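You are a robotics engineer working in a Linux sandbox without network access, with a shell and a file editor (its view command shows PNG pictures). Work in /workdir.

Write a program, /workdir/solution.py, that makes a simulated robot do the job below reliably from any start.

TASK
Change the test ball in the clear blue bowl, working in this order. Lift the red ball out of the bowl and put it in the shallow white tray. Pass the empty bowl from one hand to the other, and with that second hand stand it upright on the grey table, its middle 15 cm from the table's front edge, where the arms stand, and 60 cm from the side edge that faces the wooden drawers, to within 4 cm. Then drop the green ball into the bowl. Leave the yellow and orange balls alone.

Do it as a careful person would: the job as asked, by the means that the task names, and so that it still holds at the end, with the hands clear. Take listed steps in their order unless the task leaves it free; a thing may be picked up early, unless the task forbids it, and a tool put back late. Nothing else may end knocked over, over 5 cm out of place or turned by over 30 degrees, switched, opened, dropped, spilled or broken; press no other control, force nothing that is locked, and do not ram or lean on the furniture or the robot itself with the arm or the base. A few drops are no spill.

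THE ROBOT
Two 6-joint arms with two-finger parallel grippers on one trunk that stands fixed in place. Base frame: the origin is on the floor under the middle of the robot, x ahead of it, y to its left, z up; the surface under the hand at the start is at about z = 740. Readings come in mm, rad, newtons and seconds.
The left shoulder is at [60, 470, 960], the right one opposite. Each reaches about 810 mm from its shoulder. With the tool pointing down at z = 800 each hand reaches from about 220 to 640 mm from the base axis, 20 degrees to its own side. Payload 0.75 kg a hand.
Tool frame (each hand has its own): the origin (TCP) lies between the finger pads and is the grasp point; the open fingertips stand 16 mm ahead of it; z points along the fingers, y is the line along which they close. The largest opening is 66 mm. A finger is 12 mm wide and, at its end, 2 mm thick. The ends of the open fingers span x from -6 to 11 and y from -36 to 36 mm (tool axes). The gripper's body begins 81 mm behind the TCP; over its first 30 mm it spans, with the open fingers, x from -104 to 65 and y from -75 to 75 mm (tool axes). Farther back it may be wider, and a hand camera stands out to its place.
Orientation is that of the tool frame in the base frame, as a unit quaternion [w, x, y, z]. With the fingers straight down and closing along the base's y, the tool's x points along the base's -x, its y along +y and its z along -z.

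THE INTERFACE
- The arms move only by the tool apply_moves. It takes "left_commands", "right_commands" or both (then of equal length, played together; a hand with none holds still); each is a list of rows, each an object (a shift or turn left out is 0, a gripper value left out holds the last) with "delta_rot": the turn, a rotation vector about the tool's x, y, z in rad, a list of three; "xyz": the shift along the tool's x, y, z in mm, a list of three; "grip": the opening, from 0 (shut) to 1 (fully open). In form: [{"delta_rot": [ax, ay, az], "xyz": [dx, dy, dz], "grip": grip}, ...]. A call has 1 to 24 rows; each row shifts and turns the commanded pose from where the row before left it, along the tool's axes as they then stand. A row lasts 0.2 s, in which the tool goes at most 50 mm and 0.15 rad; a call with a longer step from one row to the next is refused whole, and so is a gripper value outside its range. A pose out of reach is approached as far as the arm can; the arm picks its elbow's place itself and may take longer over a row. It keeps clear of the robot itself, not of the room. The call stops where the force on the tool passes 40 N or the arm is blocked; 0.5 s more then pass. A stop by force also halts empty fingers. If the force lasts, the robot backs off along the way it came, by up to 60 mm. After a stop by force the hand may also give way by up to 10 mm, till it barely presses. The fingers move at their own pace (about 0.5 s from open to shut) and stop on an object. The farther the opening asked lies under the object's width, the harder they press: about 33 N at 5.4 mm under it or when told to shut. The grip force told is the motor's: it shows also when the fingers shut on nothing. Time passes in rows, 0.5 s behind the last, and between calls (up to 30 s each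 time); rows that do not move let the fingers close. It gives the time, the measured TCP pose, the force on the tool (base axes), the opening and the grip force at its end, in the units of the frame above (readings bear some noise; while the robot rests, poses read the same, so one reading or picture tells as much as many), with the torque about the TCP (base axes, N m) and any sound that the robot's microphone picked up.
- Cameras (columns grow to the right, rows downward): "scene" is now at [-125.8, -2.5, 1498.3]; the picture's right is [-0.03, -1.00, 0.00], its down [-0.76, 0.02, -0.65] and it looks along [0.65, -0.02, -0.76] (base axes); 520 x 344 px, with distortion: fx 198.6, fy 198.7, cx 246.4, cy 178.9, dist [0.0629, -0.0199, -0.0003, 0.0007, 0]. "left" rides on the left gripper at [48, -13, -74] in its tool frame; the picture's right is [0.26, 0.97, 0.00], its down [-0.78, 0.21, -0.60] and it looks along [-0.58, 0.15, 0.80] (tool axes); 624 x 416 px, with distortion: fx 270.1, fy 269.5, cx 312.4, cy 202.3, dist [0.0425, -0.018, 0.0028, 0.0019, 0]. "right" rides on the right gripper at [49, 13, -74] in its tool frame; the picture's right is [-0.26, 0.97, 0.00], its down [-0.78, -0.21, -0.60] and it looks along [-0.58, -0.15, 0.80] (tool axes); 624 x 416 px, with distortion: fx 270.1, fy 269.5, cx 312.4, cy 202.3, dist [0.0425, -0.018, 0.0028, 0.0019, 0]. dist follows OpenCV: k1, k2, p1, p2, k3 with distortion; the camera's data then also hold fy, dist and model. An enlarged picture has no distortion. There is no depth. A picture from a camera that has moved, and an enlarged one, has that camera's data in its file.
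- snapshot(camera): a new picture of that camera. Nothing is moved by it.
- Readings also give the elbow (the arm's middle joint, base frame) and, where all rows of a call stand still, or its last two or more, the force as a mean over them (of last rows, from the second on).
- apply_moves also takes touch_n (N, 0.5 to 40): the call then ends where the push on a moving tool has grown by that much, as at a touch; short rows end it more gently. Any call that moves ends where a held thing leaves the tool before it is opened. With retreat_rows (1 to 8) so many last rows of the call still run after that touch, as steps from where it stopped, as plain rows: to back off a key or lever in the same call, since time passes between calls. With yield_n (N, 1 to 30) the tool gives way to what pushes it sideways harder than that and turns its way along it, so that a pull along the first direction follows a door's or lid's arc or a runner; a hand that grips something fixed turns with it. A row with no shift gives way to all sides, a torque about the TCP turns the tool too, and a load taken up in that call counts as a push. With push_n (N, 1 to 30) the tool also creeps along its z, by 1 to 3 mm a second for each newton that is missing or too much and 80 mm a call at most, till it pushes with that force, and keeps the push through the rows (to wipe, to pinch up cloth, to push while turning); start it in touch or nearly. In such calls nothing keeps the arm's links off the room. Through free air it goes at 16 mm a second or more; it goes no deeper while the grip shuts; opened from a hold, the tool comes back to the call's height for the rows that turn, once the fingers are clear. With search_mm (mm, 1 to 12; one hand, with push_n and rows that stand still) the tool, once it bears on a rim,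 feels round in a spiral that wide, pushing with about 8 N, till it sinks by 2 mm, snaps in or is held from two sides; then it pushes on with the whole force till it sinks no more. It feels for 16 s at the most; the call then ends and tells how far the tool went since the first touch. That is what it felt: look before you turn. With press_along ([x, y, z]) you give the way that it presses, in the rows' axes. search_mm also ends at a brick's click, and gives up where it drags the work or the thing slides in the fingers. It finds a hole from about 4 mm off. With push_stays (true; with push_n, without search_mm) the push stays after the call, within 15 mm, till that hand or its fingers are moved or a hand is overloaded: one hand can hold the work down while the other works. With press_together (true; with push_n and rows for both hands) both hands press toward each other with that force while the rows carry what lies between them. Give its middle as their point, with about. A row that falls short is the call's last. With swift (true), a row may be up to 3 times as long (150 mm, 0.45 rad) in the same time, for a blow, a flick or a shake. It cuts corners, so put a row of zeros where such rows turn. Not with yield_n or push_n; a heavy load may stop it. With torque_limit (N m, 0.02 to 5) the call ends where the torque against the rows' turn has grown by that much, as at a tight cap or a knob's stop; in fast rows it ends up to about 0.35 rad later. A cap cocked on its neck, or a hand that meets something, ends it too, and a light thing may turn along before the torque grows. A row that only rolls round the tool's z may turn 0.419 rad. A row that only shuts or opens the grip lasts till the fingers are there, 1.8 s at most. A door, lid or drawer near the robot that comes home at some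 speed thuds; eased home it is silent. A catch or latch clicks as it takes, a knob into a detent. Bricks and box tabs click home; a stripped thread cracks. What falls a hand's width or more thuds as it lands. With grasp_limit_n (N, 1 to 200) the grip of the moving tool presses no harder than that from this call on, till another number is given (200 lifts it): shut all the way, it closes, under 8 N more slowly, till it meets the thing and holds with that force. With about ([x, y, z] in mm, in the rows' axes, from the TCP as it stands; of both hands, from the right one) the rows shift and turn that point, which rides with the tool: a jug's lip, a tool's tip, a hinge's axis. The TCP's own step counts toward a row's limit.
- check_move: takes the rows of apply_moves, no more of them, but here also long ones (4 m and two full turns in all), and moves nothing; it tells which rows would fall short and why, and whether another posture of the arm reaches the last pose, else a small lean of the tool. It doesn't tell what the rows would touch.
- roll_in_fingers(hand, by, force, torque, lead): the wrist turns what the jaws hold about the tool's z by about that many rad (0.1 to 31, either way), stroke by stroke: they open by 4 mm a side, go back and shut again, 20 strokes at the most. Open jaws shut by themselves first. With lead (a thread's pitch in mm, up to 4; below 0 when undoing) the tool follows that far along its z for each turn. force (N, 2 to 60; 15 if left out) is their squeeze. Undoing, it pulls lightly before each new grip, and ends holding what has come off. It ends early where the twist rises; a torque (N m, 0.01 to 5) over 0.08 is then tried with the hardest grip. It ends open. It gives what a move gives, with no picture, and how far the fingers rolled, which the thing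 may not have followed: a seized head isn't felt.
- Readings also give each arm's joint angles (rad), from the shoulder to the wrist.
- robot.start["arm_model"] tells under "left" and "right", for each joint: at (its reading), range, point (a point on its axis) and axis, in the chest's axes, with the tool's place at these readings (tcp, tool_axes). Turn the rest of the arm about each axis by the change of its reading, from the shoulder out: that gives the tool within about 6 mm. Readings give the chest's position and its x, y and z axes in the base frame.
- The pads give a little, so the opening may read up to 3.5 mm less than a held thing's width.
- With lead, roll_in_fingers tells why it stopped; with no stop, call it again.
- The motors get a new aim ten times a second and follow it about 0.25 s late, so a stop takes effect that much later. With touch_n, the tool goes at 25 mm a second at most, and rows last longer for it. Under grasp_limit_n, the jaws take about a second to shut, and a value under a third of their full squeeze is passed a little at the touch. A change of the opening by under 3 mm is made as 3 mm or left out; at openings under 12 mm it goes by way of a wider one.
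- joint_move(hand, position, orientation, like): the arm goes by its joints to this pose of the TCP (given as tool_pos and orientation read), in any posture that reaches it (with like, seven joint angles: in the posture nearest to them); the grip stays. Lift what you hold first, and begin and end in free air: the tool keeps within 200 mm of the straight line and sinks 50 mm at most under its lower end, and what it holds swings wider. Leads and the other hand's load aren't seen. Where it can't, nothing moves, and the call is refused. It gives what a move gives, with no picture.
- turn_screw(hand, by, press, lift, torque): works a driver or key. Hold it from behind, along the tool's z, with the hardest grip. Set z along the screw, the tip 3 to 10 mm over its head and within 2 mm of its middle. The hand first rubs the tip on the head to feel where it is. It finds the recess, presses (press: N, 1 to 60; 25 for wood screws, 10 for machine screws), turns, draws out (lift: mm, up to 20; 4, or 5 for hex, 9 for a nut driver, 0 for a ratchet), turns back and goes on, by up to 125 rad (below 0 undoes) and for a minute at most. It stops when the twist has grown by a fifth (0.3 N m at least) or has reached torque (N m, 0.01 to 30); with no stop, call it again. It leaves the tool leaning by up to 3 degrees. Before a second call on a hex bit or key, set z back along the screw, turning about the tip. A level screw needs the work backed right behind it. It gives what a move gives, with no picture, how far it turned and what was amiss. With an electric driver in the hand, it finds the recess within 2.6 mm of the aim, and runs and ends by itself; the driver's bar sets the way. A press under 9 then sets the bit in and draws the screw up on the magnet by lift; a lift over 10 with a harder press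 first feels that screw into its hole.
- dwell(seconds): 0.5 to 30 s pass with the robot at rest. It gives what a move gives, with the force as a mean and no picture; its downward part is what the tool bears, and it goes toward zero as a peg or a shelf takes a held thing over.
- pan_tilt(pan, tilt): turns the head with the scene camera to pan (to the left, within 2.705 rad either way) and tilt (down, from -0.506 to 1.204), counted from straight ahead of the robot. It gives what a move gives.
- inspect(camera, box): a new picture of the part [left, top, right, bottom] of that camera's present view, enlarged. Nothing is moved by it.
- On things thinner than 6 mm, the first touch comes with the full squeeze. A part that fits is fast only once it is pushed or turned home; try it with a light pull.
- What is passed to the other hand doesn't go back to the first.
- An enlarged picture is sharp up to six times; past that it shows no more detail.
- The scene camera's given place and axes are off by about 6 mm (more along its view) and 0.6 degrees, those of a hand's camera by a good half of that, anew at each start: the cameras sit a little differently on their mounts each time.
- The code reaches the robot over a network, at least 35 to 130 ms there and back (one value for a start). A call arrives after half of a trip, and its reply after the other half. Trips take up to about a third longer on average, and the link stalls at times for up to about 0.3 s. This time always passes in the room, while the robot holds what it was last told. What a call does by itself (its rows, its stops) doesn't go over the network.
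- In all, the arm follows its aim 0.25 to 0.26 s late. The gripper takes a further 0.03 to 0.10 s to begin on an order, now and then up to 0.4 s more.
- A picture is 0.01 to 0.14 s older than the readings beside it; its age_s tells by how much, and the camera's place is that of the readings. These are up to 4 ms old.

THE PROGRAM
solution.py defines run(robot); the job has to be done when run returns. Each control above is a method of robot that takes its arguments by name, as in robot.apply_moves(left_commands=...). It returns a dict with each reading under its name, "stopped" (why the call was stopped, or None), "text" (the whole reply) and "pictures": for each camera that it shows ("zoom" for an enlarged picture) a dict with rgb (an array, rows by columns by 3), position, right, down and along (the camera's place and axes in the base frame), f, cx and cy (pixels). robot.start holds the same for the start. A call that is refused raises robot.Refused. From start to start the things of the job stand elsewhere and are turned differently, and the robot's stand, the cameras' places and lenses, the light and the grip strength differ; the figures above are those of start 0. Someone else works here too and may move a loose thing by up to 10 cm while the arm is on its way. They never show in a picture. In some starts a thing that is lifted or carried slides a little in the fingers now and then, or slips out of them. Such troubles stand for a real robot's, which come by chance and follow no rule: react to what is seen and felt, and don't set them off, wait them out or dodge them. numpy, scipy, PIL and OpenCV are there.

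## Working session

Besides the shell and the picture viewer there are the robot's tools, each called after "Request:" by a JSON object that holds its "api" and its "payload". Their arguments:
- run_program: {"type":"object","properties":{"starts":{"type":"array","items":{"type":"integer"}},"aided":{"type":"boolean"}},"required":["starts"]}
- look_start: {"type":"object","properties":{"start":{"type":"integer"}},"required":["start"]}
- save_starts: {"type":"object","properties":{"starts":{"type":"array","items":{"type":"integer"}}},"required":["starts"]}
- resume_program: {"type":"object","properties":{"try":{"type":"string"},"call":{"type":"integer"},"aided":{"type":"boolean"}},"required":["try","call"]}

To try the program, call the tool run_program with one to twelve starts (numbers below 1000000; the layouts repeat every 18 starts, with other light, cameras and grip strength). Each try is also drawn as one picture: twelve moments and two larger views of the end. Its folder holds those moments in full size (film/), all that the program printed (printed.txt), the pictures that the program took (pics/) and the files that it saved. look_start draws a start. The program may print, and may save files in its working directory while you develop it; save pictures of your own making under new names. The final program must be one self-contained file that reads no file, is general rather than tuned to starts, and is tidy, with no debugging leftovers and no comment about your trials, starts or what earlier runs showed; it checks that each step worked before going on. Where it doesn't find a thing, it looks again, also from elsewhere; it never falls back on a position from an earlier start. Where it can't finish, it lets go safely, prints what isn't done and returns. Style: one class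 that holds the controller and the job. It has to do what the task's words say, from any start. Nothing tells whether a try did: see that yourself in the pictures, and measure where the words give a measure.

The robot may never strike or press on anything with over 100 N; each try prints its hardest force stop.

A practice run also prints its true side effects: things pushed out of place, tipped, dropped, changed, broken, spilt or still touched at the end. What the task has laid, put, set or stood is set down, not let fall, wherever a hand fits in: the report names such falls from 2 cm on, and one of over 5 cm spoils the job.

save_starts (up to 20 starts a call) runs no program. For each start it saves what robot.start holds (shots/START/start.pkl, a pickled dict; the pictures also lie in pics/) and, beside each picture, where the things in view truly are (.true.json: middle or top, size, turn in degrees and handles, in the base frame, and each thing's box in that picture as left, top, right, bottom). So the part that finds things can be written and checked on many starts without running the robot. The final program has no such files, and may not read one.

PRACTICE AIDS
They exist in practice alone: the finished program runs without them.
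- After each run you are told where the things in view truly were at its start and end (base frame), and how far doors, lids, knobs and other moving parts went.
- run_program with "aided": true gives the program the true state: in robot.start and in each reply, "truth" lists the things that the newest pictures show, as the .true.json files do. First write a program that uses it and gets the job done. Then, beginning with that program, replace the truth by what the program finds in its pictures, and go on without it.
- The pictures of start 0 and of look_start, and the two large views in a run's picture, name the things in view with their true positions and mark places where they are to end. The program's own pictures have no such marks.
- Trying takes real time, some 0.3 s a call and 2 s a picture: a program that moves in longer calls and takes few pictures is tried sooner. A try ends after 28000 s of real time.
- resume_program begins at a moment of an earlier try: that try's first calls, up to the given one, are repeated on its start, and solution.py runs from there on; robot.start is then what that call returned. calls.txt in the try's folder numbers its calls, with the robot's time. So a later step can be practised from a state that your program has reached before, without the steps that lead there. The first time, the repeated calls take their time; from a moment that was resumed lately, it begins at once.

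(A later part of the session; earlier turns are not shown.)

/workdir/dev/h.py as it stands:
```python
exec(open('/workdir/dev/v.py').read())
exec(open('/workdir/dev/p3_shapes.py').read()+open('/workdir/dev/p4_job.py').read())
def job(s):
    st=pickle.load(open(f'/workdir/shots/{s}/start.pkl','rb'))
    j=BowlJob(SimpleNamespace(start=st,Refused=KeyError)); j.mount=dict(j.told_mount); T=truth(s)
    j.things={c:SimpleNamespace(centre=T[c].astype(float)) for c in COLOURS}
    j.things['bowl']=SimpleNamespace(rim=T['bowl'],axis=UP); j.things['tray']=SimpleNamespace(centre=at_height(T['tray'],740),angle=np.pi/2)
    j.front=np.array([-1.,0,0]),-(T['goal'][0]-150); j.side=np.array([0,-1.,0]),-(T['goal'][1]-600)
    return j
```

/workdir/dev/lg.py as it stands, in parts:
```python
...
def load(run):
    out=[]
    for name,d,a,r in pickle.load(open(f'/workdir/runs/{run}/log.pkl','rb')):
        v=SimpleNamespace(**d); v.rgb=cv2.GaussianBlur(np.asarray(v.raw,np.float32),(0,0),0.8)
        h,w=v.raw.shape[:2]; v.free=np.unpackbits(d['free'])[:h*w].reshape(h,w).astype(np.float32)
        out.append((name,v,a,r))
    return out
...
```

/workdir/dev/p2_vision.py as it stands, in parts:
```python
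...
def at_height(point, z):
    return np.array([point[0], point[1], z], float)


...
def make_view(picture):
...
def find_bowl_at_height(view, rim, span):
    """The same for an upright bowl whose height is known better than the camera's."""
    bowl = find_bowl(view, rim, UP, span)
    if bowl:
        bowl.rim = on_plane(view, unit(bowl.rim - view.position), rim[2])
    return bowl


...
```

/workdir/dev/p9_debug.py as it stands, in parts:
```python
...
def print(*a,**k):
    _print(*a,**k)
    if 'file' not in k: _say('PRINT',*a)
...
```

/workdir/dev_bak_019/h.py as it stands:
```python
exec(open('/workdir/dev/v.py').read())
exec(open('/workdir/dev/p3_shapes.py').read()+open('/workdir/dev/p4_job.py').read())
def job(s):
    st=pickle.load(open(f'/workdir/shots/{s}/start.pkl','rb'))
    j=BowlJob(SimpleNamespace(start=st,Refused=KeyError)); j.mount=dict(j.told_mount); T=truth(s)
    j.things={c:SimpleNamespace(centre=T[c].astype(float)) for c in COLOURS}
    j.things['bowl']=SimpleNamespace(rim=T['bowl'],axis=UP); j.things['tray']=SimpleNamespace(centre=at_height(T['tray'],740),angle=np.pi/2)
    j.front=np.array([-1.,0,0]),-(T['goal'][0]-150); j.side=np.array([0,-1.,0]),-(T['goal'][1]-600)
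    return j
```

```bash
cd /workdir && cat > dev/t27.py <<'E'
exec(open('/workdir/dev/h.py').read())
import json,glob
def pic(p):
    d=json.load(open(p[:-4]+'.json')); d['rgb']=np.array(Image.open(p).convert('RGB')); return make_view(d)
for run,goal in (('024_start3000',(430,158)),('024_start3006',(380,108)),('025_start3013',(430,208))):
    out=[]
    for p in sorted(glob.glob(f'/workdir/runs/{run}/pics/*zoom.png')):
        n=int(p.split('/')[-1][:3])
        if n<100: continue
        b=find_bowl_at_height(pic(p),at_height(goal,816),(130,130))
        if b: out.append('%d:(%.0f,%.0f)'%(n,*b.rim[:2]))
    print(run,goal,' '.join(out))
    print('   hand pics',[p.split('/')[-1][:-4] for p in sorted(glob.glob(f'/workdir/runs/{run}/pics/1*left.png'))][:10])
E
python3 dev/t27.py
```

```text
024_start3000 (430, 158) 117:(431,163) 118:(431,163) 122:(431,163) 142:(379,116) 143:(380,116) 146:(380,116) 168:(379,116) 169:(380,116) 182:(402,128) 184:(488,176) 186:(472,173) 203:(437,160) 204:(438,160) 207:(438,160) 238:(437,160) 239:(438,160)
   hand pics ['123_left', '125_left', '127_left', '129_left', '135_left', '148_left', '172_left', '174_left', '177_left', '179_left']
024_start3006 (380, 108) 114:(376,107) 116:(376,107) 119:(353,149) 127:(337,178) 129:(337,178) 140:(353,192) 142:(427,116) 144:(413,114) 161:(378,108) 162:(378,108) 166:(378,108) 193:(378,108) 194:(378,108)
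   hand pics ['132_left', '134_left', '137_left', '167_left', '169_left', '172_left', '174_left', '181_left', '183_left', '184_left']
025_start3013 (430, 208) 113:(433,210) 120:(432,210) 123:(433,210) 150:(410,302) 151:(410,302) 153:(410,302) 176:(410,302) 177:(410,302) 188:(433,322) 190:(483,231) 192:(470,224) 210:(431,208) 211:(431,208) 214:(431,208) 243:(431,208) 244:(431,208)
   hand pics ['117_left', '124_left', '127_left', '129_left', '131_left', '133_left', '142_left', '156_left', '180_left', '182_left']
```

View /workdir/runs/025_start3013/film.png

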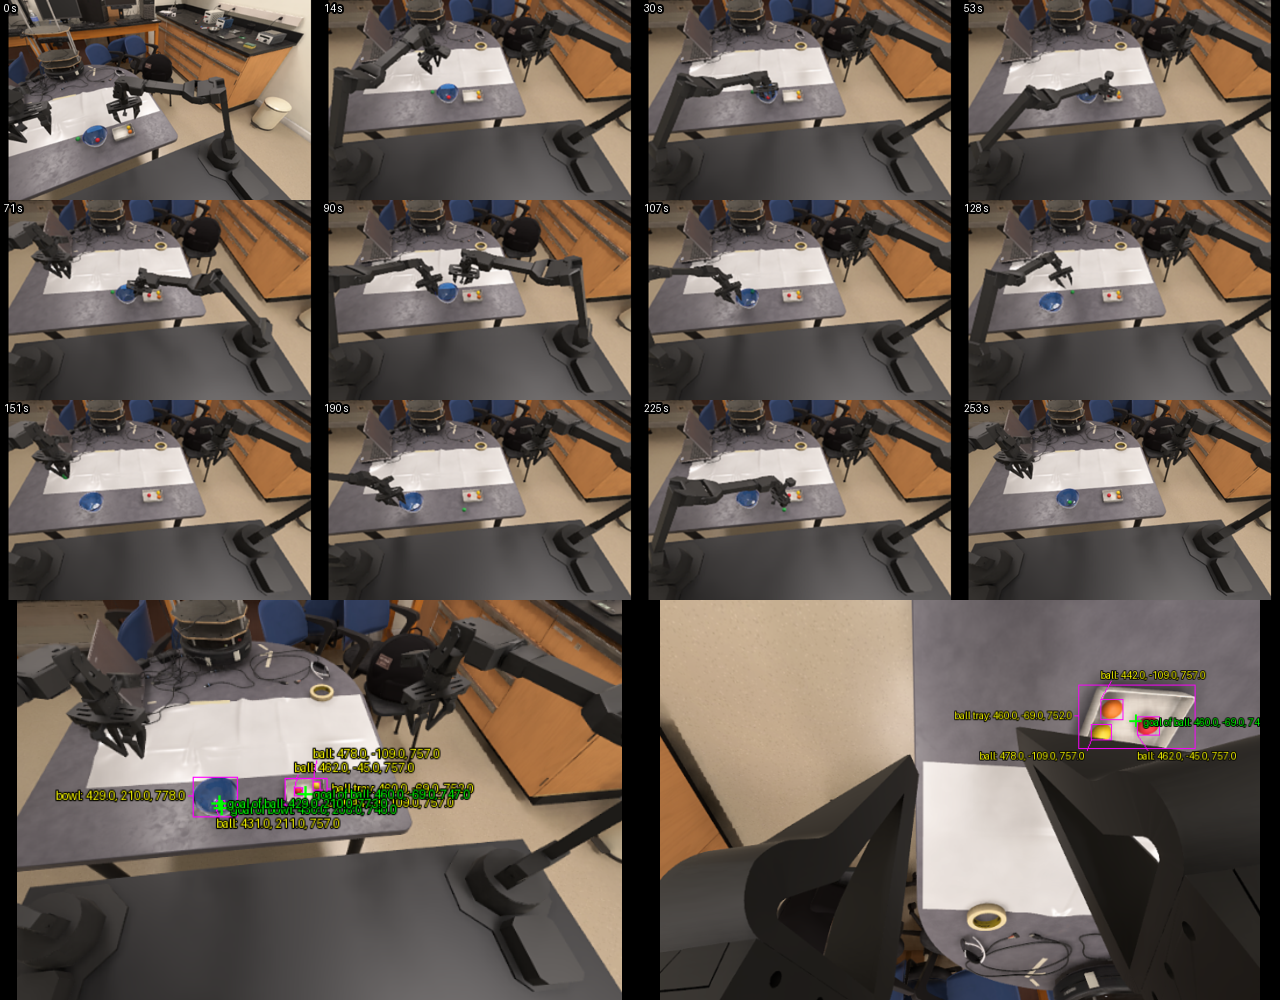

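```bash
cd /workdir && md5sum solution.py && wc -l solution.py && python3 -m py_compile solution.py && echo compiled && grep -nE "truth|open\(|pickle|imwrite|\.save\(" solution.py; ls
```

```text
e23a0d9fbe94ed11d88fac54236f75c7  solution.py
1204 solution.py
compiled
__pycache__
build.sh
dev
dev_bak_013
dev_bak_019
mont.py
pics
runs
shots
solution.py
solution_24of24.py.bak
start0
summ.py
```

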